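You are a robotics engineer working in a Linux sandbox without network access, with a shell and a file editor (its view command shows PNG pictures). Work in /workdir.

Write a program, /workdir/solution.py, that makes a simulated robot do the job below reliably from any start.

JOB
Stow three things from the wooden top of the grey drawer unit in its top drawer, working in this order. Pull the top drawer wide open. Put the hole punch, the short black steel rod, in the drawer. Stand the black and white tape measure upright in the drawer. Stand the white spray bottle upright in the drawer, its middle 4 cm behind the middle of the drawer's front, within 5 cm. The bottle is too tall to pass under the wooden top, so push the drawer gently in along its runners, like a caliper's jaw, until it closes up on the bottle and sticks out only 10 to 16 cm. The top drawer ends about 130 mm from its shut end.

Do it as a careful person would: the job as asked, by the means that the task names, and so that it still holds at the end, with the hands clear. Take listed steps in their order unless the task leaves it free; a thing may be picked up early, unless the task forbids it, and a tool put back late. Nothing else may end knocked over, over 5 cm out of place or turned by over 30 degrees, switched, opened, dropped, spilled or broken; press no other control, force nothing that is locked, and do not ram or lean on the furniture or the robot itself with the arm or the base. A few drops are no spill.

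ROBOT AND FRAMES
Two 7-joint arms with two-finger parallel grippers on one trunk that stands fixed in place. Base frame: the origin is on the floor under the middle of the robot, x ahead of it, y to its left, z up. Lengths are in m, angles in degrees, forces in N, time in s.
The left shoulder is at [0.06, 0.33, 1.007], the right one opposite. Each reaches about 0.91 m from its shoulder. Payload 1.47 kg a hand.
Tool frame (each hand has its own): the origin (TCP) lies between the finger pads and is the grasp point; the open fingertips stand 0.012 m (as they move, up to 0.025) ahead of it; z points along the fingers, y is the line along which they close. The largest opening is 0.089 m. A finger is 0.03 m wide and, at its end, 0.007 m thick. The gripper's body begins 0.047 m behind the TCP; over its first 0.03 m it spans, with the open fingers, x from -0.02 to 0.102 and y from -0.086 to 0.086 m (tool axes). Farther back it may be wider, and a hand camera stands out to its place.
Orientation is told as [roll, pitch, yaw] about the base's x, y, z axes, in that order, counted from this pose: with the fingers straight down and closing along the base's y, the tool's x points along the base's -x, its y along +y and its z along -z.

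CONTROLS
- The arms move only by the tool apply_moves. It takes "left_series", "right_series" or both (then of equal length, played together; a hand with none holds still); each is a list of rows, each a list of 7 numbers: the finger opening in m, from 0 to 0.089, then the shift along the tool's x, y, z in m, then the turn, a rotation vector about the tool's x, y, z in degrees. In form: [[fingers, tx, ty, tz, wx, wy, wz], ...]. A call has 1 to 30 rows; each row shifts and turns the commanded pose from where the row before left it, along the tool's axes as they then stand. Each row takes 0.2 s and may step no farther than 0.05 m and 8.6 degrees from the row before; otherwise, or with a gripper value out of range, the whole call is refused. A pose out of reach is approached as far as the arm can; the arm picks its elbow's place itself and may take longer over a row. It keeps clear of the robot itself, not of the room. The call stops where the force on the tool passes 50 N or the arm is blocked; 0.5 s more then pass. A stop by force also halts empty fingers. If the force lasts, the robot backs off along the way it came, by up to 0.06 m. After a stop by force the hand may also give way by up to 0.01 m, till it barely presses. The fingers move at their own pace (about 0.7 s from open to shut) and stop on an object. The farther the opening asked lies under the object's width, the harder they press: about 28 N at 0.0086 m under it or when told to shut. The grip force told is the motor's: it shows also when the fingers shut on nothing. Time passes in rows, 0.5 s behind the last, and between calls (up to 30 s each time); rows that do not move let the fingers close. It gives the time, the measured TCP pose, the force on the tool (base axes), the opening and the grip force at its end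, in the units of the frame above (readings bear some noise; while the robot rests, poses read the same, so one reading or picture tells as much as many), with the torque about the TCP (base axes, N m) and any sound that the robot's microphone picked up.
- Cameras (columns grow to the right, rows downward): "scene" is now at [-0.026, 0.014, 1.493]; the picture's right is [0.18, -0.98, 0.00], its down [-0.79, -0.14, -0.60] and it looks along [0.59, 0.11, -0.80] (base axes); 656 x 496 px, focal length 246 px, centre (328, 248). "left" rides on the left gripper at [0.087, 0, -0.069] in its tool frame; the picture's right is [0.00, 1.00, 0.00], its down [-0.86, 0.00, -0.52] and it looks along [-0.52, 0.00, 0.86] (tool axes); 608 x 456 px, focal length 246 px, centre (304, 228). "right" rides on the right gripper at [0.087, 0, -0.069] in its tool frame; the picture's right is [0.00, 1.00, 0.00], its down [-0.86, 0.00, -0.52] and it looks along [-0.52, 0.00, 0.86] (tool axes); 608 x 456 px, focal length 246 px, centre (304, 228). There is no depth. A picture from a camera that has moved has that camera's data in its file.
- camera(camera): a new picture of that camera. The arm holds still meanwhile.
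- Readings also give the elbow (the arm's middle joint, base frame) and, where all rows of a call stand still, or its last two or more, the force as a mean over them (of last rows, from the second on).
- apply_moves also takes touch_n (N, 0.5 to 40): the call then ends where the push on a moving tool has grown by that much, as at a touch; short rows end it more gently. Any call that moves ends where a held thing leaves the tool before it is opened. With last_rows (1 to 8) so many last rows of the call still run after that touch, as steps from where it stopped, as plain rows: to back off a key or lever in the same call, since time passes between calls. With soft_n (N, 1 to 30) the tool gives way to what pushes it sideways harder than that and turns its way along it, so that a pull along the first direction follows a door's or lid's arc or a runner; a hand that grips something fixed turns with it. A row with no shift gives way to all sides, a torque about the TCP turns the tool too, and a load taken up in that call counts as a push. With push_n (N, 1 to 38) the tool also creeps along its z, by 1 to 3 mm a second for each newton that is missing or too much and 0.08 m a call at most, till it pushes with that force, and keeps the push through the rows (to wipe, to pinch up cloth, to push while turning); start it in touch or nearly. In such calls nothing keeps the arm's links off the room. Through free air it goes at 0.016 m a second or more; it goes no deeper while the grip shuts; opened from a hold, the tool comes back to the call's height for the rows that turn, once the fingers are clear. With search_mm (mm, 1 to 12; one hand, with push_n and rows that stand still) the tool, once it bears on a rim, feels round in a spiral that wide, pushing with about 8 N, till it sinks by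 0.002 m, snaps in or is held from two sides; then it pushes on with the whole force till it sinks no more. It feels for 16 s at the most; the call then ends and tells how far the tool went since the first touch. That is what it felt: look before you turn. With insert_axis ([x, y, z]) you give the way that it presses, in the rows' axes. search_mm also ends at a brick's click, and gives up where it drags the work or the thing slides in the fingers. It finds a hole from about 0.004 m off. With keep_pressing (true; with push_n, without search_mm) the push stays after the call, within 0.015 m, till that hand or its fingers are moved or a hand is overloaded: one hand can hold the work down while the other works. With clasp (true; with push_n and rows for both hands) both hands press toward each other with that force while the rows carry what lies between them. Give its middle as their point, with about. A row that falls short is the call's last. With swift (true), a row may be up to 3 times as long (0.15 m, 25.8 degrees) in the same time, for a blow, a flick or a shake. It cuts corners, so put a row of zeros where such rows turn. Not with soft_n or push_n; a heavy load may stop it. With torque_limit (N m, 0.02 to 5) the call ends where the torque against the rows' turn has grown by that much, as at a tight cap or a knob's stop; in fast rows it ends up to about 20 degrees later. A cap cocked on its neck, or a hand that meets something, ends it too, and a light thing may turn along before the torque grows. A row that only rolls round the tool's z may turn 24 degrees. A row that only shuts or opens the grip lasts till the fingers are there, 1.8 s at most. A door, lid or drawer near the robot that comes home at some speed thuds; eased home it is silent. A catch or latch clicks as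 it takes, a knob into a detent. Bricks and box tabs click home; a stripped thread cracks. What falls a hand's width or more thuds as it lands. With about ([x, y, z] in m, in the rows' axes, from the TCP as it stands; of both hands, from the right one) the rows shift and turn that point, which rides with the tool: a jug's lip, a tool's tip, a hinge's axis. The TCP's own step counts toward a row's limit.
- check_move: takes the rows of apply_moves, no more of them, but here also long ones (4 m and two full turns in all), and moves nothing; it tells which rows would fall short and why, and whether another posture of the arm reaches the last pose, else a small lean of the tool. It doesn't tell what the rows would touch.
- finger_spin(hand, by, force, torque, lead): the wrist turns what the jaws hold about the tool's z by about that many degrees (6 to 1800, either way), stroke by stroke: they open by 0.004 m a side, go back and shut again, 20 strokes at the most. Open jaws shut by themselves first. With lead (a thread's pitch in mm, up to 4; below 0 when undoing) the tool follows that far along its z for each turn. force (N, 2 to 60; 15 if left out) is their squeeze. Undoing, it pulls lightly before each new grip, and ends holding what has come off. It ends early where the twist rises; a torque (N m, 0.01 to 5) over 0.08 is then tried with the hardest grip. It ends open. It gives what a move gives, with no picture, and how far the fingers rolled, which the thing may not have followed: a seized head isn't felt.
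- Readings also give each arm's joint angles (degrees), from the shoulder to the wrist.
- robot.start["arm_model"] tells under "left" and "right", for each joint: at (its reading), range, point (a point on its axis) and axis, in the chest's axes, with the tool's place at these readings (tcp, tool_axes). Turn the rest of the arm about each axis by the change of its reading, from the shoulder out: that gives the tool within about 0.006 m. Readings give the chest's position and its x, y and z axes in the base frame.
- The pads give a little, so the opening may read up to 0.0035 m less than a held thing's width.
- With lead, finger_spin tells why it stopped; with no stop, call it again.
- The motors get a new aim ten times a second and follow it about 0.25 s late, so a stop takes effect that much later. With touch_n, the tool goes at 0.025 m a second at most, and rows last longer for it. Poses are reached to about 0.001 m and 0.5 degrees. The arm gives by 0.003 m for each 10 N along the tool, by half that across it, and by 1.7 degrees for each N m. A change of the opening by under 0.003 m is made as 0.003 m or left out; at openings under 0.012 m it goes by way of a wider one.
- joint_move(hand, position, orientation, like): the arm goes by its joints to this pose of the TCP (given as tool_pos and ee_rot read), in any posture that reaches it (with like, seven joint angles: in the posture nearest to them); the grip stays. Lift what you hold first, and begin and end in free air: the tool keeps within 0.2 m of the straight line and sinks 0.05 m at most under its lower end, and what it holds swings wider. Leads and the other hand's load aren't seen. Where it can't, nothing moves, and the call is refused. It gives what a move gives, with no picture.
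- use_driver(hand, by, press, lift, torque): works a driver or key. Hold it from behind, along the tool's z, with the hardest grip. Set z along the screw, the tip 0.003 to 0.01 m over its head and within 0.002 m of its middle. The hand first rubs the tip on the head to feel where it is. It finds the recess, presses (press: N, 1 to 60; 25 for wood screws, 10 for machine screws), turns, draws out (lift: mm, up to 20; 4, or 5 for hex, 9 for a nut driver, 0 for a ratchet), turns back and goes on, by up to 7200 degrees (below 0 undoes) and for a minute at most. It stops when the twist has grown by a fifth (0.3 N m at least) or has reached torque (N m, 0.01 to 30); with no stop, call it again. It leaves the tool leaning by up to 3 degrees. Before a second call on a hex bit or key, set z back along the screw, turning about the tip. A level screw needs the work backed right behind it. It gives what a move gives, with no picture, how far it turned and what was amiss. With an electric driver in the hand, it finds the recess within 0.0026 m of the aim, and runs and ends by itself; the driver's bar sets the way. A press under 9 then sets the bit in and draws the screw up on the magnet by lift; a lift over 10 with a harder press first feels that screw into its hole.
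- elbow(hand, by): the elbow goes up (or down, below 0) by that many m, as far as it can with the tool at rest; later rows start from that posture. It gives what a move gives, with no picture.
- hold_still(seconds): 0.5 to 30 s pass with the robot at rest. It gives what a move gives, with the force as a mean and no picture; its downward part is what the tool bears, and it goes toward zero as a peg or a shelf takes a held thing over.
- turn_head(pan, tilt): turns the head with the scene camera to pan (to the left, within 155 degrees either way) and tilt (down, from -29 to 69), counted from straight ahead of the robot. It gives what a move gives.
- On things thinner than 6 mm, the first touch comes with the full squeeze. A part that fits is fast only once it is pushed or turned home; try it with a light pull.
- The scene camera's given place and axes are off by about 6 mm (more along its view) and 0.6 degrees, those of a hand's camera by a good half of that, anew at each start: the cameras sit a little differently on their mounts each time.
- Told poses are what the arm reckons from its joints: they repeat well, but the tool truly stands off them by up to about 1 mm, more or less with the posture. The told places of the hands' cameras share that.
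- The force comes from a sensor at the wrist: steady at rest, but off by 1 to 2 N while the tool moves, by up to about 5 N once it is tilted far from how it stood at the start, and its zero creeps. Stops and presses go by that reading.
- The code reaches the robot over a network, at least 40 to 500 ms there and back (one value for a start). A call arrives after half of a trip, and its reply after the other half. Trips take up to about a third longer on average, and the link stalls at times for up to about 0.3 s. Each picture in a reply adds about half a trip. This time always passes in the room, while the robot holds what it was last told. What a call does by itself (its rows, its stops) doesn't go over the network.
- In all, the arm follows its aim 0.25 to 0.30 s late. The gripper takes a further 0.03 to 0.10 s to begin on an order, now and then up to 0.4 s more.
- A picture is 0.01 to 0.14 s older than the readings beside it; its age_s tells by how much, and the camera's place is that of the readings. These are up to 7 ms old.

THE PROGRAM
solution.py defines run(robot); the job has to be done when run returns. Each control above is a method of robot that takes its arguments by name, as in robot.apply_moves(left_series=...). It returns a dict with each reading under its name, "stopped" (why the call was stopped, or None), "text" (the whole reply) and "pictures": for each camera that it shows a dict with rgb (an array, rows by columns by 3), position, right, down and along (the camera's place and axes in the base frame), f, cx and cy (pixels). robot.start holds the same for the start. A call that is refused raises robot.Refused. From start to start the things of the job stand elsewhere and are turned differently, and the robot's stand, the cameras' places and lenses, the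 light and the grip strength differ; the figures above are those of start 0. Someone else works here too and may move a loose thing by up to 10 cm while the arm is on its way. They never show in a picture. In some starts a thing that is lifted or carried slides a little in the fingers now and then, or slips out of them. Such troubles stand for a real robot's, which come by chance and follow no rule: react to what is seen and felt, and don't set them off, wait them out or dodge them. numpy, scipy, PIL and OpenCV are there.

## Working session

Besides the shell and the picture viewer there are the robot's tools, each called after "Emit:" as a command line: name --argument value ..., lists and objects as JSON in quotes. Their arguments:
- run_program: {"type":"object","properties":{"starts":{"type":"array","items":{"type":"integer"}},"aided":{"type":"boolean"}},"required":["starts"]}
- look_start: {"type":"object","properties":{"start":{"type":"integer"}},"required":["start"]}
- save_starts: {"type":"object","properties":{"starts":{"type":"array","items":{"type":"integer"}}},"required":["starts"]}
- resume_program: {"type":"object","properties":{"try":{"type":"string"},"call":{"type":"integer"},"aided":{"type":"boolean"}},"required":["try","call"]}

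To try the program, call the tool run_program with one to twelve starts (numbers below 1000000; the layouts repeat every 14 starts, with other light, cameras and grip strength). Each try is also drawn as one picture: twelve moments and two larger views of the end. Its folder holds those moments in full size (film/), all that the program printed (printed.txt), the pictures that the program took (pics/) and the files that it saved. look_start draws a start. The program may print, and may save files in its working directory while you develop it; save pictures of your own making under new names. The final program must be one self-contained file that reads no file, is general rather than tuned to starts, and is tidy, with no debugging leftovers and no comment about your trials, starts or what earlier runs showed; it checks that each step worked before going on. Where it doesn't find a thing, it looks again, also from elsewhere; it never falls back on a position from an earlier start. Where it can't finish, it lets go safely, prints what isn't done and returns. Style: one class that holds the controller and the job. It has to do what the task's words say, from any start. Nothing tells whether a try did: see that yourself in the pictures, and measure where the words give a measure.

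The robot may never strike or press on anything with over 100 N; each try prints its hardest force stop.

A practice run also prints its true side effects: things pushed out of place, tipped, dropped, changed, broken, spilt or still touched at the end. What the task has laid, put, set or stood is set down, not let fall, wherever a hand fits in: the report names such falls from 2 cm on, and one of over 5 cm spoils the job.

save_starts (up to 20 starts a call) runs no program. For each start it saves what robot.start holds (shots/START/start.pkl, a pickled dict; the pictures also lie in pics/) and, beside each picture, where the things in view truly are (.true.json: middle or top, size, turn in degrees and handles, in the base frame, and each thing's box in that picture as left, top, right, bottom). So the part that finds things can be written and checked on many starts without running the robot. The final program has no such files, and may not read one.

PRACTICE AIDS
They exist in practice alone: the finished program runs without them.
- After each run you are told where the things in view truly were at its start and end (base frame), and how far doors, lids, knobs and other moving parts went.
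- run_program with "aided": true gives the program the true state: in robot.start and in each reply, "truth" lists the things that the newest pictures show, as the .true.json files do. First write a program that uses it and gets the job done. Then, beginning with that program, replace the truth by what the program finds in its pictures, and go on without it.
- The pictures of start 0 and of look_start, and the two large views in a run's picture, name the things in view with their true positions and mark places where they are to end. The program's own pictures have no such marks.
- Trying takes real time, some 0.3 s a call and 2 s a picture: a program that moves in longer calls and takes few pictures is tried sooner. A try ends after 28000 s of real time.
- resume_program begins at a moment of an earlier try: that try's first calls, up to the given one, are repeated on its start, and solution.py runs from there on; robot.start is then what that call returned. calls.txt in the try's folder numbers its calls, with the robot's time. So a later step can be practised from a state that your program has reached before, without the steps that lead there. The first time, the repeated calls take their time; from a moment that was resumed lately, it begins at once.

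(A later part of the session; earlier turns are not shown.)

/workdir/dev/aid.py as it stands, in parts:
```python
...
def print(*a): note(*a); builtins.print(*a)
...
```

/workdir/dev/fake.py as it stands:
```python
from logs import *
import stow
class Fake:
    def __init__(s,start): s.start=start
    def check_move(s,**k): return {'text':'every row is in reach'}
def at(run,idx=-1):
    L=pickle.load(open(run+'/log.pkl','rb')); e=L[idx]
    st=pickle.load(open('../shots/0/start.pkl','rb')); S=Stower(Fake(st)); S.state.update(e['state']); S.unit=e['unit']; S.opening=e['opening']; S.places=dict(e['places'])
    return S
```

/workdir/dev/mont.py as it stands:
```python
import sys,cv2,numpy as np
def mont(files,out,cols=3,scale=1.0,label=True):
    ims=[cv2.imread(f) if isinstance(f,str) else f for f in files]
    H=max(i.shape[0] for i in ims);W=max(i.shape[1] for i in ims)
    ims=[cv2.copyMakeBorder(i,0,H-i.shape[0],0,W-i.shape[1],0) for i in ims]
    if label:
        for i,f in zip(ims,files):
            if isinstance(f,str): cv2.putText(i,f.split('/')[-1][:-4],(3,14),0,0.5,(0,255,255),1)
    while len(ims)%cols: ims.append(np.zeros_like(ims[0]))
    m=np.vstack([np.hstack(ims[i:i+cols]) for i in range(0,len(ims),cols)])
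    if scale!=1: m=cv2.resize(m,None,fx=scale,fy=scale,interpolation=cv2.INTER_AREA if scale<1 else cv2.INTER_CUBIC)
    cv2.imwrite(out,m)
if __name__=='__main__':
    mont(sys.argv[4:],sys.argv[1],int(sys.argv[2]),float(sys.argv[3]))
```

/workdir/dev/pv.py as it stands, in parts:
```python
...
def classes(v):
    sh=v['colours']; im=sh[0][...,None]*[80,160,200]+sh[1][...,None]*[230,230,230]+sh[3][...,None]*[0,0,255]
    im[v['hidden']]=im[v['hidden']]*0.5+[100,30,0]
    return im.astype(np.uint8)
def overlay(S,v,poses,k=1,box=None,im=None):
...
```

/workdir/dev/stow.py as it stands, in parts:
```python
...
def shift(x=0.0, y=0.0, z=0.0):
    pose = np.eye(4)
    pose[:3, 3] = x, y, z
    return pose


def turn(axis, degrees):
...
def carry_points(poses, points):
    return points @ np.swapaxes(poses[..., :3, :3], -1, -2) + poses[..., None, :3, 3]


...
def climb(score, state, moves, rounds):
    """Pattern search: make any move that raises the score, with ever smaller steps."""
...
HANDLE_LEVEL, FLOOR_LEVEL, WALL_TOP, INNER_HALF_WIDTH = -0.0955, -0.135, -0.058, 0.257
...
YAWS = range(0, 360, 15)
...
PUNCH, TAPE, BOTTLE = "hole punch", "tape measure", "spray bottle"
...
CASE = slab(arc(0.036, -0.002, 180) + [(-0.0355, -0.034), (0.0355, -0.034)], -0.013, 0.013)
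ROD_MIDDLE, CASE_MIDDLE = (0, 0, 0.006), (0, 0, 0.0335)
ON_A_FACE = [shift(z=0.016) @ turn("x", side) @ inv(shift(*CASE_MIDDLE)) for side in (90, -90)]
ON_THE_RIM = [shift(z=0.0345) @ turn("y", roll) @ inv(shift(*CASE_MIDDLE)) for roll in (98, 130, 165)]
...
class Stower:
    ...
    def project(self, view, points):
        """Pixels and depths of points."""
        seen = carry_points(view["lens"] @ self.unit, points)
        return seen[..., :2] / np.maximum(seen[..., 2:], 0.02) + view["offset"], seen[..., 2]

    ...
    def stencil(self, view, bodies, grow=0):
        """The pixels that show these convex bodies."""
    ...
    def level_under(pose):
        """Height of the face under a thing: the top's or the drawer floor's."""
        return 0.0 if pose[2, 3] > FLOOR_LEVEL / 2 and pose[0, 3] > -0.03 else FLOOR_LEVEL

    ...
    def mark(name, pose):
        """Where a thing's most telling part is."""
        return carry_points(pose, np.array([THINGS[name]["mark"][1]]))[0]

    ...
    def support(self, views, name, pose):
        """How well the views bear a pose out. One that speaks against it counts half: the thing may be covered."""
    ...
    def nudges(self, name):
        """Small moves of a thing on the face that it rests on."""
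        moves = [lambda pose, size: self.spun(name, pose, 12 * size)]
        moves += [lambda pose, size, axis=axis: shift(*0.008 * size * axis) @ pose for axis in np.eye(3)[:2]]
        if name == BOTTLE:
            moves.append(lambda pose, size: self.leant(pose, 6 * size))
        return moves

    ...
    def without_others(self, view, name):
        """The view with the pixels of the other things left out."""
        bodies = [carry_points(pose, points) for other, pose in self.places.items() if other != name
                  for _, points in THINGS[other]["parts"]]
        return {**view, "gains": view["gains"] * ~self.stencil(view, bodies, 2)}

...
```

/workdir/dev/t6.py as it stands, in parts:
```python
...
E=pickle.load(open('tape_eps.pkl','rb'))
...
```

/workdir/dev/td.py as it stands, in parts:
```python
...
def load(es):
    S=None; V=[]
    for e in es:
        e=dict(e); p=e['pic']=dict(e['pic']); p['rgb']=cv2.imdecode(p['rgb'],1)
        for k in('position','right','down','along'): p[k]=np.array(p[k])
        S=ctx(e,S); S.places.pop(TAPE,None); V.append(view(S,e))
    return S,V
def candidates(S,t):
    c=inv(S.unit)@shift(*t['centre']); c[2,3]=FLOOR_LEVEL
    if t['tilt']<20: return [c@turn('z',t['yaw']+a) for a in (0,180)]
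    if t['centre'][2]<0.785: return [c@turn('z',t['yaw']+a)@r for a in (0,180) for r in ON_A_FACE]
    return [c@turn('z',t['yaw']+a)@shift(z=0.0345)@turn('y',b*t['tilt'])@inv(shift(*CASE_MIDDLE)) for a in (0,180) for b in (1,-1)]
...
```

```bash
cd /workdir/dev; cat aid.py droptape.py drop.py sm.sh td.py t9.py; sed -n 1,40p t6.py; ls ../runs | tail -30
```

```text
import time,pickle,builtins,traceback
LOG=[]; OUT=open('log.txt','w')
def note(*a): builtins.print(*a,file=OUT,flush=True)
def print(*a): note(*a); builtins.print(*a)
class Logged(Stower):
    seen={}
    def truth(self): return {t['name']:t for t in self.state.get('truth',[])}
    def true_pose(self,t):
        n=t['name']; c=t['centre']
        if n==PUNCH: P=shift(c[0],c[1],c[2]-0.006)@turn('z',t['yaw']-90)
        elif n==TAPE: P=shift(c[0],c[1],c[2]-0.0335)@turn('z',t['yaw'])
        else: P=shift(c[0],c[1],c[2]-0.135)@turn('z',t['yaw'])@shift(0.0035)
        return inv(self.unit)@P
    tag='?'
    def call(self,control,**a):
        r=super().call(control,**a)
        if control=='apply_moves':
            h='left' if 'left_series' in a else 'right'; T=self.tool(h); tw=self.posture(h,T)
            note('  %5.1f %s n%d'%(r['t'],h[0],len(a[h+'_series'])),{k:v for k,v in a.items() if 'series' not in k} or '',np.round(T[:3,3],4).tolist(),'F',r[h+'_force'],'M',r[h+'_wrist_torque'],'w',r[h+'_gripper_width'],'q',[int(q) for q in r[h+'_joint angles']],'st %.1f'%tw[3],(r['stopped'] or '').replace('the force on the tool changed by as much as was asked','TOUCH').split(';')[0][:100],*[l for l in r['text'].split('\n') if l.startswith('heard')])
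        if control=='joint_move': note('  JM',a['hand'],r['t'],r[a['hand']+'_joint angles'],r['stopped'])
        if control=='camera':
            c=a['camera']
            LOG.append(dict(tag=self.tag,cam=c,n=len(LOG),pic={k:(cv2.imencode('.png',v)[1] if k=='rgb' else v) for k,v in r['pictures'][c].items()},truth=self.truth(),unit=self.unit.copy(),opening=self.opening,held=self.held,places=dict(self.places),state={k:v for k,v in self.state.items() if k not in('pictures','truth','text')}))
        for n,t in self.truth().items():
            if n in THINGS and self.opening>0.33 and abs(self.truth().get('top drawer',{'now':self.opening})['now']-self.opening)<0.004:
                o=self.seen.get(n); now=(*t['centre'],t['yaw'],t['tilt'])
                if o and not(self.held and self.held[0]==n) and (norm(np.subtract(o[:3],now[:3]))>0.004 or abs((o[3]-now[3]+180)%360-180)>6 or abs(o[4]-now[4])>4): note('MOVED',r.get('t'),n,o,'->',now)
                self.seen[n]=now
        return r
    def reachable(self,hand,path):
        try: r=self.robot.check_move(**{f"{hand}_series": self.rows(hand, path, 1.0, 180)})
        except self.robot.Refused as e: note('   REFUSED',e); return False
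        if 'fall short' in r['text']: note('   CHECK',len(path),r['text'][:150])
        return 'fall short' not in r['text']
    def plan_pick(self,name,spots):
        t=time.process_time(); p=super().plan_pick(name,spots)
        if not p: note('PLAN',name,None,'cpu %.1f'%(time.process_time()-t)); return p
        G=self.grasp_pose(name,p[1])
        note('PLAN',name,p[0],'z',np.round(G[:3,2],2).tolist(),'x',np.round(G[:3,0],2).tolist(),np.round(p[1]['pose'][:3,3],3).tolist(),p[1]['width'],'skew',p[1]['skew'],'cpu %.1f'%(time.process_time()-t))
        return p
    def err(self,n,P=None):
        P=self.places.get(n) if P is None else P; t=self.lasttruth.get(n)
        if P is None: return n[:5]+' NONE'+(' (MISSED)' if t else '')
        if not t: return n[:5]+' notruth'
        if n==BOTTLE and t['tilt']>12: return 'spray lean %.0f tilt%s centre e%s'%(lean_of(P),t['tilt'],np.round(1000*((self.unit@P@shift(-0.0035,0,0.135))[:3,3]-t['centre'])).astype(int).tolist())
        if n==TAPE and t['tilt']>12: return 'tape seen tilt %.0f%s true tilt%s z%.3f centre e%s'%(np.degrees(np.arccos(np.clip(P[2,2],-1,1))),'L' if abs(P[2,1])>0.9 else '',t['tilt'],t['centre'][2],np.round(1000*((self.unit@P@shift(0,0,0.0335))[:3,3]-t['centre'])).astype(int).tolist())
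        T=self.true_pose(t); d=(P[:3,3]-T[:3,3])*1000; y=np.degrees(np.arctan2(P[1,0],P[0,0])-np.arctan2(T[1,0],T[0,0])); m=360 if n==BOTTLE else 180; y=(y+m/2)%m-m/2
        return '%s@%s e%s %.0f° tilt%s up%.1f%s'%(n[:5],np.round(P[:3,3],3).tolist(),np.round(d).astype(int).tolist(),y,t['tilt'],P[2,2],' BAD' if norm(d)>15 or abs(y)>20 else '')
    def photo(self,c):
        v=super().photo(c); self.lasttruth.update(self.truth()); return v
    def refine(self,views,name,*a):
        r=super().refine(views,name,*a); self.last='sc %.1f ag %.2f mv %.0f'%(r[0],self.agreement(views,name,r[1]),1000*apart(r[1],a[0])[0]); self.lastpose=r[1]; return r
    def search(self,views,name):
        r=super().search(views,name); self.scores.append('%s %.0f'%(name[:4],r[0])); return r
    def find_unit(self):
        self.tag='UNIT'; self.lasttruth={}; super().find_unit(); hd=self.lasttruth.get('top drawer',{'handles':[[0,0,0]]})['handles'][0]
        self.true_unit=shift(hd[0]-0.0044,hd[1],0.895); note('UNIT',np.round((self.unit-self.true_unit)[:3,3]*1000,1).tolist())
    def pull_handle(self,hand):
        super().pull_handle(hand); note('UNIT',np.round((self.unit-self.true_unit)[:3,3]*1000,1).tolist())
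    def survey(self):
        self.tag='SURVEY'; self.lasttruth={}; self.scores=[]; t=time.process_time(); super().survey()
        note('SURVEY',len(LOG)-1,'open %.4f/%s'%(self.opening,self.lasttruth.get('top drawer',{}).get('now')),' | '.join(self.err(n) for n in THINGS),self.scores,'cpu %.1f'%(time.process_time()-t))
    def inspect(self,hand,name):
        self.tag='INSPECT'; self.lasttruth={}; b=self.places[name]
        try: super().inspect(hand,name)
        finally: note('INSPECT',len(LOG)-1,self.err(name,self.lastpose),self.last,'before',self.err(name,b).split(' e')[-1])
    def hanging(self,hand):
        self.tag='LOAD'; self.lasttruth={}; n,ih=self.held
        P=super().hanging(hand); note('LOAD',len(LOG)-1,self.err(n,P),'seen tilt %.1f'%np.degrees(np.arccos(min(1,P[2,2]))),self.last,'nominal',self.err(n,self.tool(hand)@ih).split(' e')[-1]); return P
    def study_tape(self,views):
        b=self.err(TAPE); self.tag='STUDY'; self.lasttruth={}; t=time.process_time(); n=len(LOG); super().study_tape(views); P=self.places.get(TAPE,np.eye(4))
        note('STUDY',len(LOG)-1 if len(LOG)>n else 'NOVIEW',self.err(TAPE),'y%.1f'%P[2,1],TAPE in self.studied,'far:',b,'cpu %.1f'%(time.process_time()-t)); self.tag='SURVEY'
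    def plan_raising(self):
        p=super().plan_raising(); note('RAISE',p and (p[0],np.round(p[1]['pose'][:3,2],2).tolist(),p[3]),'lean',lean_of(self.places[BOTTLE])); return p
def run(robot):
    try: Logged(robot).work()
    except Exception: print(traceback.format_exc()[-900:])
    finally: pickle.dump(LOG,open('log.pkl','wb'))

class TapeDropper(Logged):
    """practice only: drops or mislays the tape several times, to exercise the recovery"""
    def __init__(self,robot):
        super().__init__(robot)
        self.rng=np.random.default_rng(int(robot.start['pictures']['scene']['rgb'].sum())%100000)
        self.left=3; self.set_down.add(PUNCH)
    def steps_left(self):
        s=super().steps_left()
        return {k:v for k,v in s.items() if 'tape' in k or 'wide' in k}
    def release(self,hand):
        if self.left and self.held and self.held[0]==TAPE and self.width(hand)>0.01 and (self.tool(hand)@self.held[1])[2,2]>0.9:
            self.left-=1; self.tries.clear(); r=self.rng; T=self.tool(hand); up=shift(z=r.uniform(0.05,0.17))@T
            G=shift(r.uniform(-0.08,0.06),r.uniform(-0.05,0.05)-0.4*T[1,3])@up@turn('y',r.uniform(-40,40))@turn('x',r.uniform(-20,20))
            if not np.isfinite(self.pose_cost(hand,[G],OPEN,(),self.held)).all(): G=up
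            self.glide(hand,[up,G]); self.set_jaws(hand,OPEN); self.held=None; note('Trouble DROP'); self.call('hold_still',seconds=1)
            raise RuntimeError('dropped on purpose')
        super().release(hand)
def run(robot):
    try: TapeDropper(robot).work()
    except Exception: print(traceback.format_exc()[-900:])
    finally: pickle.dump(LOG,open('log.pkl','wb'))

class Dropper(Logged):
    """practice only: opens the jaws once per thing part way along the carry, to exercise the recovery"""
    def __init__(self,robot):
        super().__init__(robot)
        self.rng=np.random.default_rng(int(robot.start['pictures']['scene']['rgb'].sum())%100000)
        self.todo={TAPE:self.rng.uniform(0.45,1.3),BOTTLE:self.rng.uniform(0.55,1.3)}
    def glide(self,hand,path,stride=0.035,swing=8.0,**o):
        n=self.held and self.held[0]; f=self.todo.get(n)
        if f and ((stride==0.025 and f<1) or (stride==0.02 and f>=1)):
            rows=self.rows(hand,path,stride,swing); k=int(len(rows)*(f if f<1 else (f-1)*2)); w=self.width(hand)
            rows=rows[:k+3]; k=max(0,len(rows)-4)
            for r in rows[k:]: r[0]=min(0.089,w+0.012)
            for b in range(0,len(rows),30): self.call('apply_moves',**{hand+'_series':rows[b:b+30]})
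            del self.todo[n]; note('Trouble DROP',n,round(f,2),np.round(self.tool(hand)[:3,3],3).tolist())
            self.call('hold_still',seconds=1); self.set_jaws(hand,0)
            return 'dropped on purpose'
        return super().glide(hand,path,stride,swing,**o)
def run(robot):
    try: Dropper(robot).work()
    except Exception: print(traceback.format_exc()[-900:])
    finally: pickle.dump(LOG,open('log.pkl','wb'))
#!/bin/bash
# summary of runs
for d in $(ls -d ../runs/$1_* | sort -V); do echo "== $d"; grep -E "Trouble|MOVED|BAD|RAISE|Not done|Traceback|Error|heard|None cpu" $d/log.txt | cut -c1-${2:-200} | head -${3:-14}; done
from pv import *
import os
def episodes():
    out=[]
    for run in sorted(glob.glob('../runs/019_start[0-467]'))+['../runs/018_start18']+sorted(glob.glob('../runs/02[0-9]_start*')):
        if not os.path.exists(run+'/log.pkl') or 'TapeDropper' not in open(run+'/solution.py').read() and '018' not in run: continue
        L=pickle.load(open(run+'/log.pkl','rb')); cur=None; t=None; k=0; eps={}
        for k,e in enumerate(L):
            grp=[k]
            if e['tag']=='SURVEY':
                if not(e['cam']=='left' and k+2<len(L) and [x['cam'] for x in L[k:k+3]]==list(CAMERAS)): continue
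                grp=[k,k+1,k+2]
            ts=[L[i]['truth'][TAPE] for i in grp if TAPE in L[i]['truth']]
            if not ts or ts[0]['centre'][2]>0.85 or e['opening']<0.33 or e['tag'] not in('SURVEY','STUDY','INSPECT') or e['held']: continue
            t=ts[0]; key=(tuple(t['centre']),t['yaw'])
            ep=eps.setdefault(key,dict(run=run[8:],truth=t,SURVEY=[],STUDY=[],INSPECT=[]))
            if len(ep[e['tag']])<(1 if e['tag']!='INSPECT' else 6): ep[e['tag']].append([L[i] for i in grp])
        out+=list(eps.values())[:8]
    return out
def load(es):
    S=None; V=[]
    for e in es:
        e=dict(e); p=e['pic']=dict(e['pic']); p['rgb']=cv2.imdecode(p['rgb'],1)
        for k in('position','right','down','along'): p[k]=np.array(p[k])
        S=ctx(e,S); S.places.pop(TAPE,None); V.append(view(S,e))
    return S,V
def candidates(S,t):
    c=inv(S.unit)@shift(*t['centre']); c[2,3]=FLOOR_LEVEL
    if t['tilt']<20: return [c@turn('z',t['yaw']+a) for a in (0,180)]
    if t['centre'][2]<0.785: return [c@turn('z',t['yaw']+a)@r for a in (0,180) for r in ON_A_FACE]
    return [c@turn('z',t['yaw']+a)@shift(z=0.0345)@turn('y',b*t['tilt'])@inv(shift(*CASE_MIDDLE)) for a in (0,180) for b in (1,-1)]
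if __name__=='__main__':
    E=episodes(); pickle.dump(E,open('tape_eps.pkl','wb')); print(len(E),sum(len(e['STUDY']) for e in E),sum(len(e['INSPECT']) for e in E))
from t6 import *
def one(i):
    ep=E[i]
    if not ep['SURVEY']: return None
    S,F=load(ep['SURVEY'][0]); F=[S.without_others(v,TAPE) for v in F]; C=candidates(S,ep['truth']); G=[F]
    if ep['STUDY']:
        S2,V=load(ep['STUDY'][0])
        if S2.stencil(V[0],[carry_points(C[0],CASE+CASE_MIDDLE)]).any(): G.append(V)
    spot=shift(*(S.mark(TAPE,C[0])[:2]+(0.003,-0.003)),FLOOR_LEVEL); mv=S.nudges(TAPE); out=[]
    for r in ON_A_FACE[:1]+ON_THE_RIM+[np.eye(4)]:
        for y in range(7,360,30):
            sf,P=climb(lambda p:S.support(F,TAPE,p),spot@turn('z',y)@r,mv,3); sc=sz=0
            if len(G)>1:
                sc,Q=climb(lambda p:S.support(V,TAPE,p),P,mv[1:],3)
                ax=direction(V[0]['eye']-S.mark(TAPE,P))
                sz,Q=climb(lambda p:S.support(V,TAPE,p)*np.exp(-((p[2,3]-P[2,3])/0.04)**2),Q,mv[1:]+[lambda p,s:shift(*0.008*s*ax)@p],3)
            out.append((sf,sc,sz,P))
    # resolve the 180 degree ambiguity by the total
    near=[o for o in out if kind(o[3])==kind(C[0]) and (kind(o[3])=='U' or min(angle_between(o[3][:3,2],c[:3,2]) for c in C)<25)]
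    T=max(near,key=lambda o:o[0]+o[1])[3]
    good=[o for o in out if angle_between(o[3][:3,2],T[:3,2])<28]; bad=[o for o in out if angle_between(o[3][:3,2],T[:3,2])>=28]
    res=[]
    for f in (lambda o:o[0],lambda o:o[1],lambda o:o[2],lambda o:o[0]+o[1],lambda o:o[0]+2*o[1],lambda o:o[0]+2*o[2]):
        res.append(max(map(f,bad))/max(max(map(f,good)),1e-6))
    return i,kind(C[0]),np.round(res,2).tolist()
if __name__=='__main__':
    for kv in sys.argv[1:]:
        b,p,w=kv.split(':'); stow.EVIDENCE[b][getattr(stow,p)]=eval(w)
    with Pool(2) as p: R=[r for r in p.map(one,range(len(E))) if r]
    for r in R:
        if r[1]!='L' or max(r[2])>0.96: print(r)
    A=np.array([r[2] for r in R if r[2][1]>0]); print('far close closeZ f+c f+2c f+2cz'); print(np.round(np.percentile(A,[50,90,100],axis=0),2))
from td import *
import stow,json
from multiprocessing import Pool
E=pickle.load(open('tape_eps.pkl','rb'))
def kind(P): return 'U' if P[2,2]>0.9 else 'L' if abs(P[2,1])>0.9 else 'R'
def judge(S,V,P,t):
    C=candidates(S,t); f=lambda p:S.support(V,TAPE,p)
    sT,T=max((climb(f,c,S.nudges(TAPE),4) for c in C),key=first)
    d=norm(S.mark(TAPE,P)-S.mark(TAPE,C[0]))*1000
    a=min(angle_between(P[:3,2],c[:3,2]) for c in C) if kind(P)!='U' else min(angle_between(P[:3,0],c[:3,0]) for c in C)
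    if kind(P)=='L' and angle_between(P[:3,2],T[:3,2])>120: a=180
    ok=kind(P)==kind(C[0]) and a<15 and d<15
    return ok,kind(P),kind(C[0]),round(d),round(float(a)),sT,T
def study(i):
    ep=E[i]; out=[]
    for es in ep['STUDY']:
        S,V=load(es); C=candidates(S,ep['truth'])
        if not S.stencil(V[0],[carry_points(C[0],CASE+CASE_MIDDLE)]).any(): continue
        S.places[TAPE]=shift(0.005,-0.005)@C[0]@np.eye(4)
        S.places[TAPE]=shift(*(S.mark(TAPE,C[0])[:2]+(0.005,-0.005)),FLOOR_LEVEL)@turn('z',17)
        sc,P=S.which_way_up(V); ok,k,kt,d,a,sT,T=judge(S,V,P,ep['truth'])
        f=lambda p:S.support(V,TAPE,p); spot=shift(*S.mark(TAPE,T)[:2],FLOOR_LEVEL)
        wrong=[climb(f,spot@turn('z',y)@r,S.nudges(TAPE),3) for r in ON_A_FACE[:1]+ON_THE_RIM+[np.eye(4)] for y in range(0,360,45)]
        wrong=[(s,p) for s,p in wrong if angle_between(p[:3,2],T[:3,2])>25]
        w=max(wrong,key=first)
        out.append((i,ok,k,kt,d,a,round(sc,1),round(sT,1),round(w[0]/sT,2),kind(w[1]),round(S.agreement(V,TAPE,P),2)))
    return out
def far(i):
    ep=E[i]; out=[]
    for es in ep['SURVEY']:
        S,V=load(es); V=[S.without_others(v,TAPE) for v in V]; sc,P=S.search(V,TAPE); ok,k,kt,d,a,sT,T=judge(S,V,P,ep['truth'])
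        S.places[TAPE]=T; W=[{**v,'gains':v['gains']*~S.stencil(v,[carry_points(T,CASE*1.3+CASE_MIDDLE)],3)} for v in V]
        out.append((i,ok,k,kt,d,a,round(sc,1),round(sT,1),'false',round(S.search(W,TAPE)[0],1)))
    return out
def insp(i):
    ep=E[i]; out=[]
    for es in ep['INSPECT']:
        S,V=load(es); C=candidates(S,ep['truth'])
        r=[S.refine(V,TAPE,shift(0.004,0.004)@S.spun(TAPE,c,4),S.nudges(TAPE)) for c in C]; sc,P=max(r,key=first)
        out.append((i,round(1000*norm(S.mark(TAPE,P)-S.mark(TAPE,C[0]))),round(sc,1),round(S.agreement(V,TAPE,P),2)))
017_start16
017_start17
017_start18
017_start19
017_start20
017_start21
017_start22
017_start23
017_start24
017_start25
018_start17
018_start18
018_start20
018_start23
019_start0
019_start1
019_start2
019_start3
019_start4
019_start5
019_start6
019_start7
020_start0
020_start1
020_start10
020_start3
020_start5
020_start6
020_start8
020_start9
```

```bash
cd /workdir/dev; export OMP_NUM_THREADS=1 OPENBLAS_NUM_THREADS=1; cat pv.py; for r in 3 9; do echo == $r; grep -E "STUDY|SURVEY|Trouble" ../runs/020_start$r/log.txt | cut -c1-260 | head -24; done; timeout 300 python td.py
```

```text
from fake import *
from mont import mont
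START=pickle.load(open('../shots/0/start.pkl','rb'))
def ctx(e,S=None):
    S=S or Stower(Fake(START)); S.state.update(e['state']); S.unit=e['unit'].copy(); S.opening=e['opening']; S.places=dict(e['places']); S.held=e['held']
    return S
def view(S,e,align=False): 
    v=S.prepare(S.make_view(e["cam"],e["pic"])); v['rgb']=e['pic']['rgb']; return v
def classes(v):
    sh=v['colours']; im=sh[0][...,None]*[80,160,200]+sh[1][...,None]*[230,230,230]+sh[3][...,None]*[0,0,255]
    im[v['hidden']]=im[v['hidden']]*0.5+[100,30,0]
    return im.astype(np.uint8)
def overlay(S,v,poses,k=1,box=None,im=None):
    im=(v['rgb'][:,:,::-1] if im is None else im).copy()
    x0,y0,x1,y1=box or (0,0,im.shape[1],im.shape[0])
    im=cv2.resize(im[y0:y1,x0:x1],None,fx=k,fy=k,interpolation=cv2.INTER_CUBIC)
    def poly(pts,col):
        o=S.outline(v,pts)
        if o is not None: cv2.polylines(im,[np.int32(((o/16+0.5-[x0,y0])*k-0.5)*16)],True,col,1,cv2.LINE_AA,4)
    poly(TOP_POINTS,(255,0,0)); poly(lattice(np.linspace(S.inner_face(),0.1,9),np.linspace(-1,1,9)*INNER_HALF_WIDTH,(WALL_TOP,)),(0,255,255))
    for n,P in poses.items():
        for paint,pts in THINGS[n]['parts']: poly(carry_points(P,pts),{ORANGE:(255,255,0),WHITE:(0,200,0),BLACK:(255,0,255),STREAK:(255,0,255)}.get(paint,(128,128,0)))
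    return im
def truths(S,e): return {n:inv(S.unit)@true_pose(t) for n,t in e['truth'].items() if n in THINGS}
== 3
SURVEY 8 open 0.0000/0.0 hole @[0.108, 0.003, 0.0] e[1, 4, -1] 2° tilt88 up1.0 | tape @[0.334, -0.039, 0.0] e[6, -1, -1] 1° tilt1 up1.0 | spray@[0.151, 0.199, 0.0] e[4, -4, -1] -5° tilt0 up1.0 ['spra 381', 'tape 93', 'hole 23'] cpu 4.4
SURVEY 11 open 0.3455/0.3447 hole @[0.108, 0.003, 0.0] e[0, 4, 0] 2° tilt88 up1.0 | tape @[0.332, -0.039, 0.0] e[3, -1, 0] 0° tilt1 up1.0 | spray@[0.151, 0.199, 0.0] e[2, -4, 0] -7° tilt0 up1.0 ['spra 379', 'tape 93', 'hole 23'] cpu 4.7
Trouble DROP
Trouble: dropped on purpose.
STUDY 18 tape @[-0.091, 0.018, -0.135] e[4, 2, -1] 0° tilt1 up1.0 y0.0 True far: tape @[-0.095, 0.015, -0.135] e[0, -1, -1] 0° tilt1 up1.0 cpu 4.6
SURVEY 18 open 0.3455/0.3448 hole @[0.108, 0.003, 0.0] e[0, 4, 0] 2° tilt88 up1.0 | tape @[-0.091, 0.018, -0.135] e[4, 2, -1] 0° tilt1 up1.0 | spray@[0.151, 0.199, 0.0] e[2, -4, 0] -7° tilt0 up1.0 ['spra 382', 'tape 74', 'hole 23'] cpu 9.2
Trouble DROP
Trouble: dropped on purpose.
STUDY 25 tape seen tilt 90L true tilt90 z0.776 centre e[7, 0, 0] y-1.0 True far: tape seen tilt 90L true tilt90 z0.776 centre e[1, -2, 0] cpu 4.7
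SURVEY 25 open 0.3455/0.3448 hole @[0.108, 0.003, 0.0] e[0, 4, 0] 2° tilt88 up1.0 | tape seen tilt 90L true tilt90 z0.776 centre e[7, 0, 0] | spray@[0.151, 0.198, 0.0] e[2, -5, 0] -7° tilt0 up1.0 ['spra 386', 'tape 89', 'hole 23'] cpu 9.8
STUDY 32 tape seen tilt 90L true tilt90 z0.776 centre e[6, 0, 0] y-1.0 True far: tape seen tilt 90L true tilt90 z0.776 centre e[-7, 1, 0] cpu 5.1
SURVEY 32 open 0.3455/0.3448 hole @[0.108, 0.003, 0.0] e[0, 4, 0] 2° tilt88 up1.0 | tape seen tilt 90L true tilt90 z0.776 centre e[6, 0, 0] | spray@[0.151, 0.198, 0.0] e[2, -5, 0] -8° tilt0 up1.0 ['spra 382', 'tape 89', 'hole 23'] cpu 10.3
Trouble DROP
Trouble: dropped on purpose.
STUDY 39 tape @[-0.175, -0.121, -0.096] e[-27, 12, 38] 2° tilt1 up-0.1 BAD y0.0 True far: tape @[-0.15, -0.134, -0.135] e[-2, -2, -1] 3° tilt1 up1.0 cpu 4.4
SURVEY 39 open 0.3455/0.3447 hole @[0.108, 0.003, 0.0] e[0, 4, 0] 2° tilt88 up1.0 | tape @[-0.175, -0.121, -0.096] e[-27, 12, 38] 2° tilt1 up-0.1 BAD | spray@[0.151, 0.198, 0.0] e[2, -5, 0] -8° tilt0 up1.0 ['spra 387', 'tape 52', 'hole 23'] cpu 9.0
Trouble: no hand gets at the tape measure.
SURVEY 42 open 0.3455/0.3447 hole @[0.108, 0.003, 0.0] e[0, 4, 0] 2° tilt88 up1.0 | tape @[-0.175, -0.121, -0.096] e[-27, 12, 38] 2° tilt1 up-0.1 BAD | spray@[0.151, 0.198, 0.0] e[2, -5, 0] -8° tilt0 up1.0 ['spra 380', 'tape 55', 'hole 23'] cpu 4.6
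Trouble: no hand gets at the tape measure.
SURVEY 45 open 0.3455/0.3447 hole @[0.108, 0.003, 0.0] e[0, 4, 0] 2° tilt88 up1.0 | tape @[-0.175, -0.121, -0.096] e[-27, 12, 38] 2° tilt1 up-0.1 BAD | spray@[0.151, 0.198, 0.0] e[2, -5, 0] -8° tilt0 up1.0 ['spra 382', 'tape 55', 'hole 23'] cpu 4.4
Trouble: no hand gets at the tape measure.
SURVEY 48 open 0.3455/0.3447 hole @[0.108, 0.003, 0.0] e[0, 4, 0] 2° tilt88 up1.0 | tape @[-0.175, -0.121, -0.096] e[-27, 12, 38] 2° tilt1 up-0.1 BAD | spray@[0.151, 0.199, 0.0] e[2, -4, 0] -6° tilt0 up1.0 ['spra 385', 'tape 55', 'hole 23'] cpu 4.7
Trouble: no hand gets at the tape measure.
SURVEY 51 open 0.3455/0.3447 hole @[0.108, 0.003, 0.0] e[0, 4, 0] 2° tilt88 up1.0 | tape @[-0.175, -0.121, -0.096] e[-27, 12, 38] 2° tilt1 up-0.1 BAD | spray@[0.151, 0.199, 0.0] e[2, -4, 0] -6° tilt0 up1.0 ['spra 381', 'tape 55', 'hole 23'] cpu 4.5
== 9
SURVEY 8 open 0.0000/0.0 hole @[0.108, 0.001, 0.0] e[-1, 2, -1] 4° tilt88 up1.0 | tape @[0.152, -0.151, 0.0] e[1, -2, -1] 0° tilt1 up1.0 | spray@[0.208, 0.256, 0.0] e[2, 4, -1] -0° tilt0 up1.0 ['spra 328', 'tape 110', 'hole 24'] cpu 4.6
SURVEY 11 open 0.3943/0.3936 hole @[0.108, 0.001, 0.0] e[0, 2, 0] 4° tilt88 up1.0 | tape @[0.151, -0.151, 0.0] e[1, -2, 0] -1° tilt1 up1.0 | spray@[0.208, 0.256, 0.0] e[3, 4, 0] -0° tilt0 up1.0 ['spra 326', 'tape 107', 'hole 24'] cpu 4.6
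Trouble DROP
Trouble: dropped on purpose.
STUDY 18 tape seen tilt 90L true tilt90 z0.776 centre e[9, 3, 0] y-1.0 True far: tape seen tilt 90L true tilt90 z0.776 centre e[-2, -2, 0] cpu 4.1
SURVEY 18 open 0.3943/0.3937 hole @[0.108, 0.001, 0.0] e[0, 2, 0] 4° tilt88 up1.0 | tape seen tilt 90L true tilt90 z0.776 centre e[9, 3, 0] | spray@[0.206, 0.256, 0.0] e[1, 4, 0] -0° tilt0 up1.0 ['spra 323', 'tape 80', 'hole 24'] cpu 8.3
STUDY 25 tape seen tilt 90L true tilt90 z0.776 centre e[-4, -1, 0] y1.0 True far: tape seen tilt 90L true tilt90 z0.776 centre e[4, 0, 0] cpu 4.5
SURVEY 25 open 0.3943/0.3937 hole @[0.108, 0.001, 0.0] e[0, 2, 0] 4° tilt88 up1.0 | tape seen tilt 90L true tilt90 z0.776 centre e[-4, -1, 0] | spray@[0.206, 0.255, 0.0] e[1, 3, 0] -0° tilt0 up1.0 ['spra 326', 'tape 85', 'hole 24'] cpu 9.6
Trouble: the right hand did not arrive: out of reach.
SURVEY 28 open 0.3943/0.3937 hole @[0.108, 0.001, 0.0] e[0, 2, 0] 4° tilt88 up1.0 | tape seen tilt 90L true tilt90 z0.776 centre e[-4, -1, 0] | spray@[0.206, 0.255, 0.0] e[1, 3, 0] -0° tilt0 up1.0 ['spra 328', 'tape 84', 'hole 24'] cpu 4.4
Trouble DROP
Trouble: dropped on purpose.
STUDY 35 tape @[-0.044, 0.105, -0.135] e[6, 2, -1] -2° tilt1 up1.0 y0.0 True far: tape @[-0.051, 0.102, -0.135] e[-1, -1, -1] -0° tilt1 up1.0 cpu 4.7
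SURVEY 35 open 0.3943/0.3937 hole @[0.108, 0.001, 0.0] e[0, 2, 0] 4° tilt88 up1.0 | tape @[-0.044, 0.105, -0.135] e[6, 2, -1] -2° tilt1 up1.0 | spray@[0.206, 0.255, 0.0] e[1, 3, 0] -0° tilt0 up1.0 ['spra 327', 'tape 77', 'hole 24'] cpu 9.4
Trouble DROP
Trouble: dropped on purpose.
STUDY 42 tape @[-0.048, 0.113, -0.135] e[4, 4, -1] 6° tilt1 up1.0 y0.0 True far: tape @[-0.052, 0.111, -0.135] e[0, 2, -1] 6° tilt1 up1.0 cpu 4.2
SURVEY 42 open 0.3943/0.3937 hole @[0.108, 0.001, 0.0] e[0, 2, 0] 4° tilt88 up1.0 | tape @[-0.048, 0.113, -0.135] e[4, 4, -1] 6° tilt1 up1.0 | spray@[0.207, 0.255, 0.0] e[2, 3, 0] -0° tilt0 up1.0 ['spra 330', 'tape 70', 'hole 25'] cpu 8.4
STUDY 49 tape @[-0.117, 0.148, -0.096] e[-26, 18, 38] 1° tilt1 up-0.1 BAD y0.0 True far: tape @[-0.09, 0.13, -0.135] e[1, -1, -1] 0° tilt1 up1.0 cpu 4.7
SURVEY 49 open 0.3943/0.3937 hole @[0.108, 0.001, 0.0] e[0, 2, 0] 4° tilt88 up1.0 | tape @[-0.117, 0.148, -0.096] e[-26, 18, 38] 1° tilt1 up-0.1 BAD | spray@[0.206, 0.256, 0.0] e[1, 4, 0] -0° tilt0 up1.0 ['spra 328', 'tape 69', 'hole 24'] cpu 9.2
STUDY 56 tape seen tilt 90L true tilt90 z0.776 centre e[7, 1, 0] y1.0 True far: tape seen tilt 90L true tilt90 z0.776 centre e[2, -1, 0] cpu 4.6
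SURVEY 56 open 0.3943/0.3937 hole @[0.108, 0.001, 0.0] e[0, 2, 0] 4° tilt88 up1.0 | tape seen tilt 90L true tilt90 z0.776 centre e[7, 1, 0] | spray@[0.206, 0.256, 0.0] e[1, 4, 0] -0° tilt0 up1.0 ['spra 324', 'tape 84', 'hole 24'] cpu 9.1
STUDY 63 tape seen tilt 90L true tilt90 z0.776 centre e[7, 3, 0] y1.0 True far: tape seen tilt 90L true tilt90 z0.776 centre e[-4, 0, 0] cpu 4.4
SURVEY 63 open 0.3943/0.3937 hole @[0.108, 0.001, 0.0] e[0, 2, 0] 4° tilt88 up1.0 | tape seen tilt 90L true tilt90 z0.776 centre e[7, 3, 0] | spray@[0.206, 0.256, 0.0] e[1, 4, 0] -0° tilt0 up1.0 ['spra 316', 'tape 86', 'hole 24'] cpu 9.0
88 85 231
```

```bash
cd /workdir/dev; export OMP_NUM_THREADS=1 OPENBLAS_NUM_THREADS=1; cat > t12.py <<'E'
from td import *
ims=[]
for run,n in (('020_start3',39),('020_start9',49),('020_start6',18)):
    L=pickle.load(open(f'../runs/{run}/log.pkl','rb'))
    S,V=load([L[n]]); v=V[0]; t=L[n]['truth'][TAPE]
    C=candidates(S,t); f=lambda p:S.support(V,TAPE,p)
    mv=S.nudges(TAPE)
    spot=shift(*S.mark(TAPE,C[0])[:2],FLOOR_LEVEL)
    res=[]
    for k,r in enumerate([np.eye(4)]+ON_THE_RIM):
        best=max((climb(f,spot@turn('z',t['yaw']+a)@r,mv[1:],3) for a in (0,180)),key=first)
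        res.append(best)
    print(run,[round(b[0],1) for b in res])
    px=S.project(v,S.mark(TAPE,C[0])[None])[0][0].astype(int)
    box=(max(px[0]-70,0),max(px[1]-70,0),max(px[0]-70,0)+140,max(px[1]-70,0)+140)
    ims+= [overlay(S,v,{},3,box),overlay(S,v,{TAPE:res[0][1]},3,box),overlay(S,v,{TAPE:max(res[1:],key=first)[1]},3,box),overlay(S,v,{},3,box,classes(v))]
cv2.imwrite('../o.png',np.vstack([np.hstack(ims[i:i+4]) for i in range(0,len(ims),4)]))
E
timeout 200 python t12.py
```

```text
020_start3 [np.float64(36.1), np.float64(30.8), np.float64(25.3), np.float64(20.7)]
020_start9 [np.float64(37.3), np.float64(33.6), np.float64(29.4), np.float64(24.0)]
020_start6 [np.float64(25.6), np.float64(27.0), np.float64(21.7), np.float64(21.7)]
```

View /workdir/o.png

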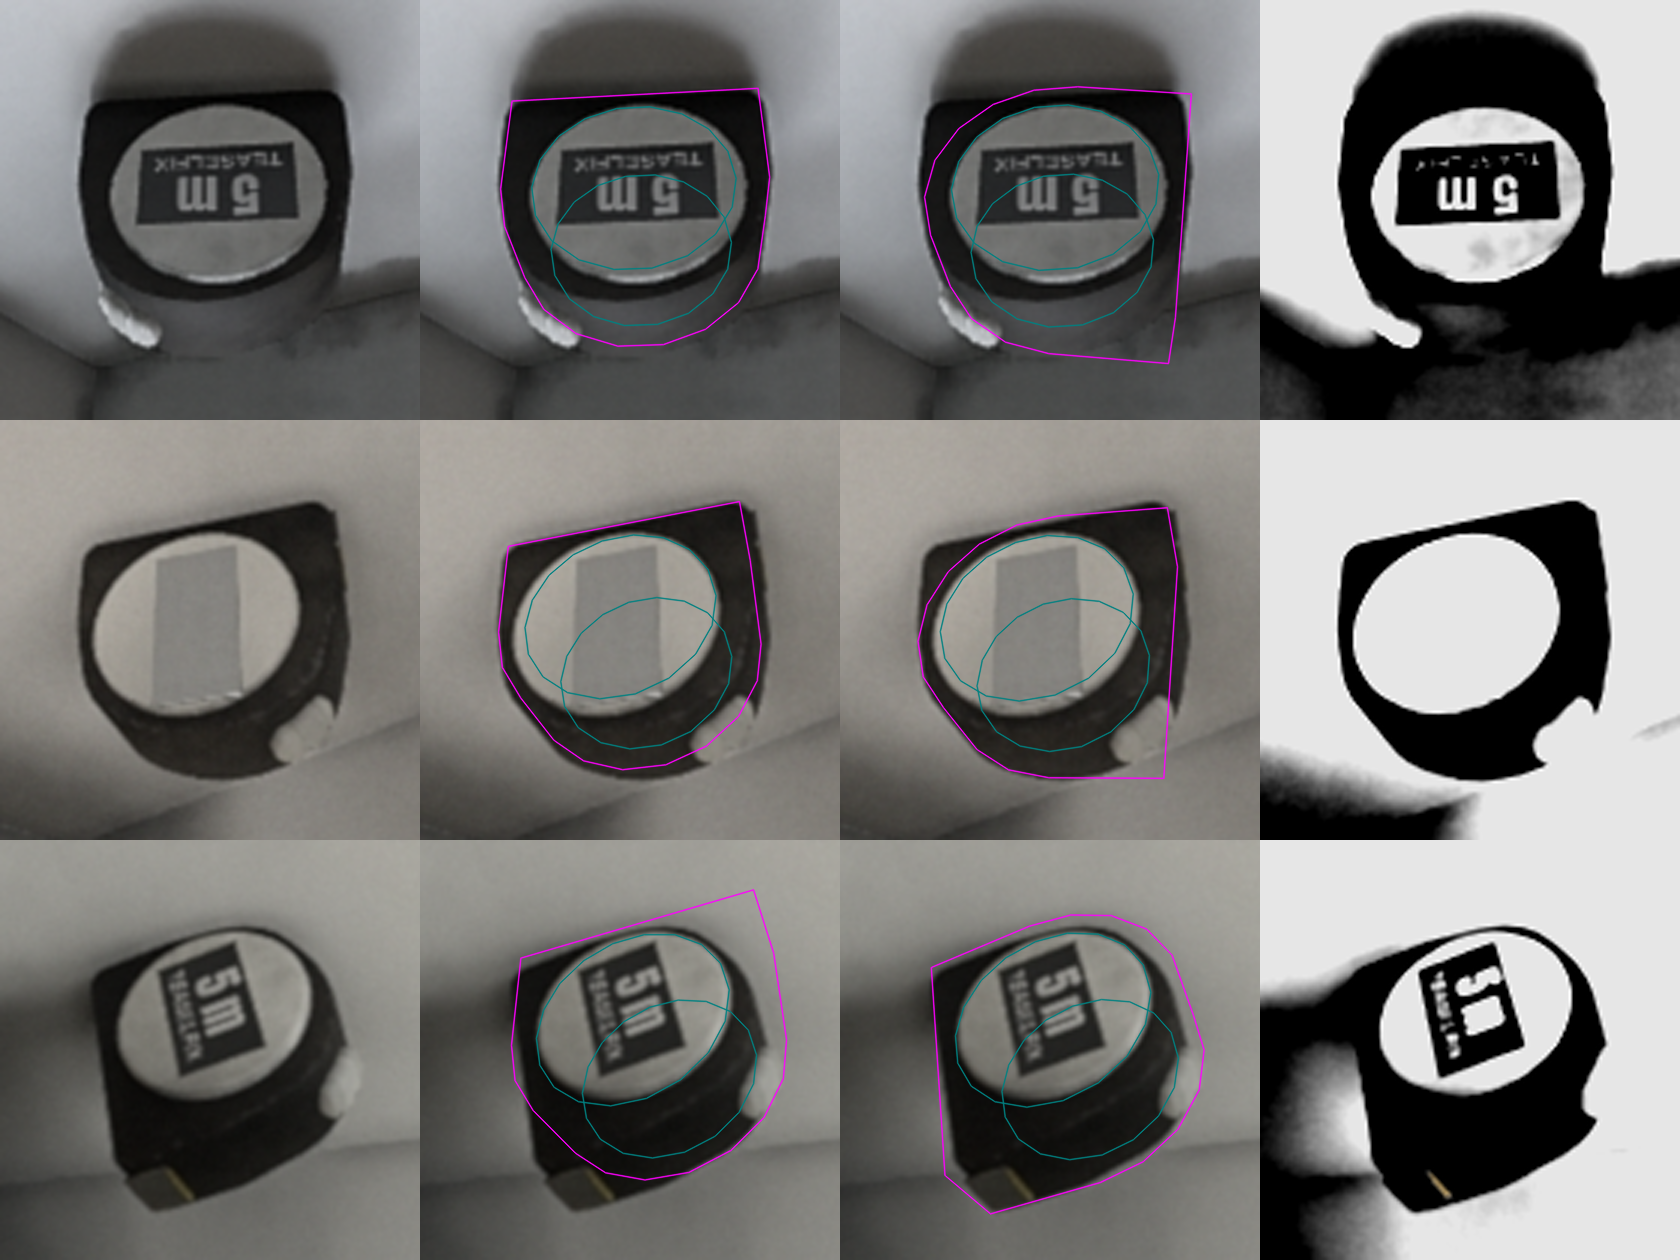

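```bash
cd /workdir/dev; export OMP_NUM_THREADS=1 OPENBLAS_NUM_THREADS=1; cat > t13.py <<'E'
from td import *
def kind(P): return 'U' if P[2,2]>0.9 else 'L' if abs(P[2,1])>0.9 else 'R'
for run,n in (('020_start3',39),('020_start9',49),('020_start6',18)):
    L=pickle.load(open(f'../runs/{run}/log.pkl','rb'))
    S,F=load(L[n-3:n]); F=[S.without_others(v,TAPE) for v in F]
    S2,V=load([L[n]]); known=L[n]['places'][TAPE]; mv=S.nudges(TAPE)
    V=[S2.without_others(V[0],TAPE)]
    spot = shift(*S.mark(TAPE, known)[:2], S.level_under(known))
    seeds = [known]+[spot @ turn("z", yaw) @ rest for rest in (np.eye(4), ON_A_FACE[0], *ON_THE_RIM) for yaw in YAWS[::2]]
    out=[]
    for p in seeds:
        sf,P=climb(lambda p:S.support(F,TAPE,p),p,mv,3); sc,Q=climb(lambda p:S.support(V,TAPE,p),P,mv[1:],3); sc2,Q2=climb(lambda p:S.support(V,TAPE,p),Q,mv,3)
        out.append((round(sf+2*sc,1),kind(Q),round(sf,1),round(sc,1),round(sc2,1),np.round(S.mark(TAPE,P)*1000).tolist(),np.round(S.mark(TAPE,Q)*1000).tolist(),round(np.degrees(np.arctan2(Q[1,1],Q[0,1])))))
    print(run,[e['tag'] for e in L[n-3:n+1]],'known',out[0])
    for o in sorted(out,reverse=True)[:8]: print('  ',*o)
    print('  U',*max(o for o in out if o[1]=='U'))
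E
timeout 200 python t13.py | sed 's/np.float64//g'
```

```text
020_start3 ['SURVEY', 'SURVEY', 'SURVEY', 'STUDY'] known ((122.4), 'U', (52.2), (35.1), (35.8), [-150.0, -134.0, -102.0], [-148.0, -136.0, -102.0], 67)
   126.4 R 71.0 27.7 27.7 [-148.0, -135.0, -100.0] [-145.0, -134.0, -100.0] 66
   126.4 R 71.0 27.7 27.7 [-148.0, -135.0, -100.0] [-145.0, -134.0, -100.0] 66
   126.4 R 71.0 27.7 27.7 [-148.0, -135.0, -100.0] [-145.0, -134.0, -100.0] 66
   126.4 R 71.0 27.7 27.7 [-148.0, -135.0, -100.0] [-145.0, -134.0, -100.0] 66
   126.4 R 71.0 27.7 27.7 [-148.0, -135.0, -100.0] [-145.0, -134.0, -100.0] 66
   122.6 U 51.5 35.6 35.8 [-150.0, -134.0, -102.0] [-148.0, -136.0, -102.0] 66
   122.6 U 51.5 35.6 35.8 [-150.0, -134.0, -102.0] [-148.0, -136.0, -102.0] 66
   122.6 U 51.5 35.6 35.8 [-150.0, -134.0, -102.0] [-148.0, -136.0, -102.0] 66
  U 122.6 U 51.5 35.6 35.8 [-150.0, -134.0, -102.0] [-148.0, -136.0, -102.0] 66
020_start9 ['SURVEY', 'SURVEY', 'SURVEY', 'STUDY'] known ((133.1), 'U', (68.4), (32.3), (37.6), [-92.0, 132.0, -102.0], [-87.0, 134.0, -102.0], -111)
   137.7 R 70.6 33.5 34.0 [-92.0, 128.0, -100.0] [-88.0, 133.0, -100.0] 62
   137.7 R 70.6 33.5 34.0 [-92.0, 128.0, -100.0] [-88.0, 133.0, -100.0] 62
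   137.7 R 70.6 33.5 34.0 [-92.0, 128.0, -100.0] [-88.0, 133.0, -100.0] 62
   137.7 R 70.6 33.5 34.0 [-92.0, 128.0, -100.0] [-88.0, 133.0, -100.0] 62
   137.7 R 70.6 33.5 34.0 [-92.0, 128.0, -100.0] [-88.0, 133.0, -100.0] 61
   137.7 R 70.6 33.5 34.0 [-92.0, 128.0, -100.0] [-88.0, 133.0, -100.0] 61
   133.1 U 68.4 32.3 37.6 [-92.0, 132.0, -102.0] [-87.0, 134.0, -102.0] -111
   123.6 U 65.8 28.9 37.5 [-92.0, 134.0, -102.0] [-88.0, 134.0, -102.0] 74
  U 133.1 U 68.4 32.3 37.6 [-92.0, 132.0, -102.0] [-87.0, 134.0, -102.0] -111
020_start6 ['SURVEY', 'SURVEY', 'SURVEY', 'STUDY'] known ((92.8), 'U', (39.7), (26.5), (26.6), [-57.0, 129.0, -102.0], [-64.0, 128.0, -102.0], -85)
   94.5 R 40.4 27.0 27.0 [-58.0, 129.0, -100.0] [-65.0, 126.0, -100.0] -84
   94.5 R 40.4 27.0 27.0 [-58.0, 129.0, -100.0] [-65.0, 126.0, -100.0] -84
   94.5 R 40.4 27.0 27.0 [-58.0, 129.0, -100.0] [-65.0, 126.0, -100.0] -84
   92.8 U 39.7 26.5 26.6 [-57.0, 129.0, -102.0] [-64.0, 128.0, -102.0] -85
   91.5 U 39.5 26.0 26.6 [-57.0, 129.0, -102.0] [-64.0, 128.0, -102.0] 96
   91.5 U 39.5 26.0 26.6 [-57.0, 129.0, -102.0] [-64.0, 128.0, -102.0] 96
   91.5 U 39.5 26.0 26.6 [-57.0, 129.0, -102.0] [-64.0, 128.0, -102.0] 96
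   91.5 U 39.5 26.0 26.6 [-57.0, 129.0, -102.0] [-64.0, 128.0, -102.0] 96
  U 92.8 U 39.7 26.5 26.6 [-57.0, 129.0, -102.0] [-64.0, 128.0, -102.0] -85
```

```bash
cd /workdir/dev; export OMP_NUM_THREADS=1 OPENBLAS_NUM_THREADS=1; cat > t14.py <<'E'
from t6 import *
def one(i):
    ep=E[i]
    if not ep['SURVEY'] or not ep['STUDY']: return None
    S,F=load(ep['SURVEY'][0]); F=[S.without_others(v,TAPE) for v in F]; C=candidates(S,ep['truth'])
    S2,V=load(ep['STUDY'][0])
    if not S2.stencil(V[0],[carry_points(C[0],CASE+CASE_MIDDLE)]).any(): return None
    spot=shift(*(S.mark(TAPE,C[0])[:2]+(0.003,-0.003)),FLOOR_LEVEL); mv=S.nudges(TAPE); out=[]
    for r in ON_A_FACE[:1]+ON_THE_RIM+[np.eye(4)]:
        for y in range(7,360,30):
            sf,P=climb(lambda p:S.support(F,TAPE,p),spot@turn('z',y)@r,mv,3)
            sc,Q=climb(lambda p:S.support(V,TAPE,p),P,mv[1:],3)
            sy,Y=climb(lambda p:S.support(V,TAPE,p),Q,mv,3)
            sd,D=climb(lambda p:S.support(V,TAPE,p),spot@turn('z',y)@r,mv,3)
            out.append(dict(sf=sf,sc=sc,sy=sy,sd=sd,P=P,Q=Q,Y=Y,D=D))
    return i,out
if __name__=='__main__':
    with Pool(2) as p: R=[r for r in p.map(one,range(len(E))) if r]
    pickle.dump(R,open('cands.pkl','wb')); print(len(R))
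E
time timeout 560 python t14.py
```

```text
84
real	5m11.648s
user	9m56.845s
sys	0m1.555s
```

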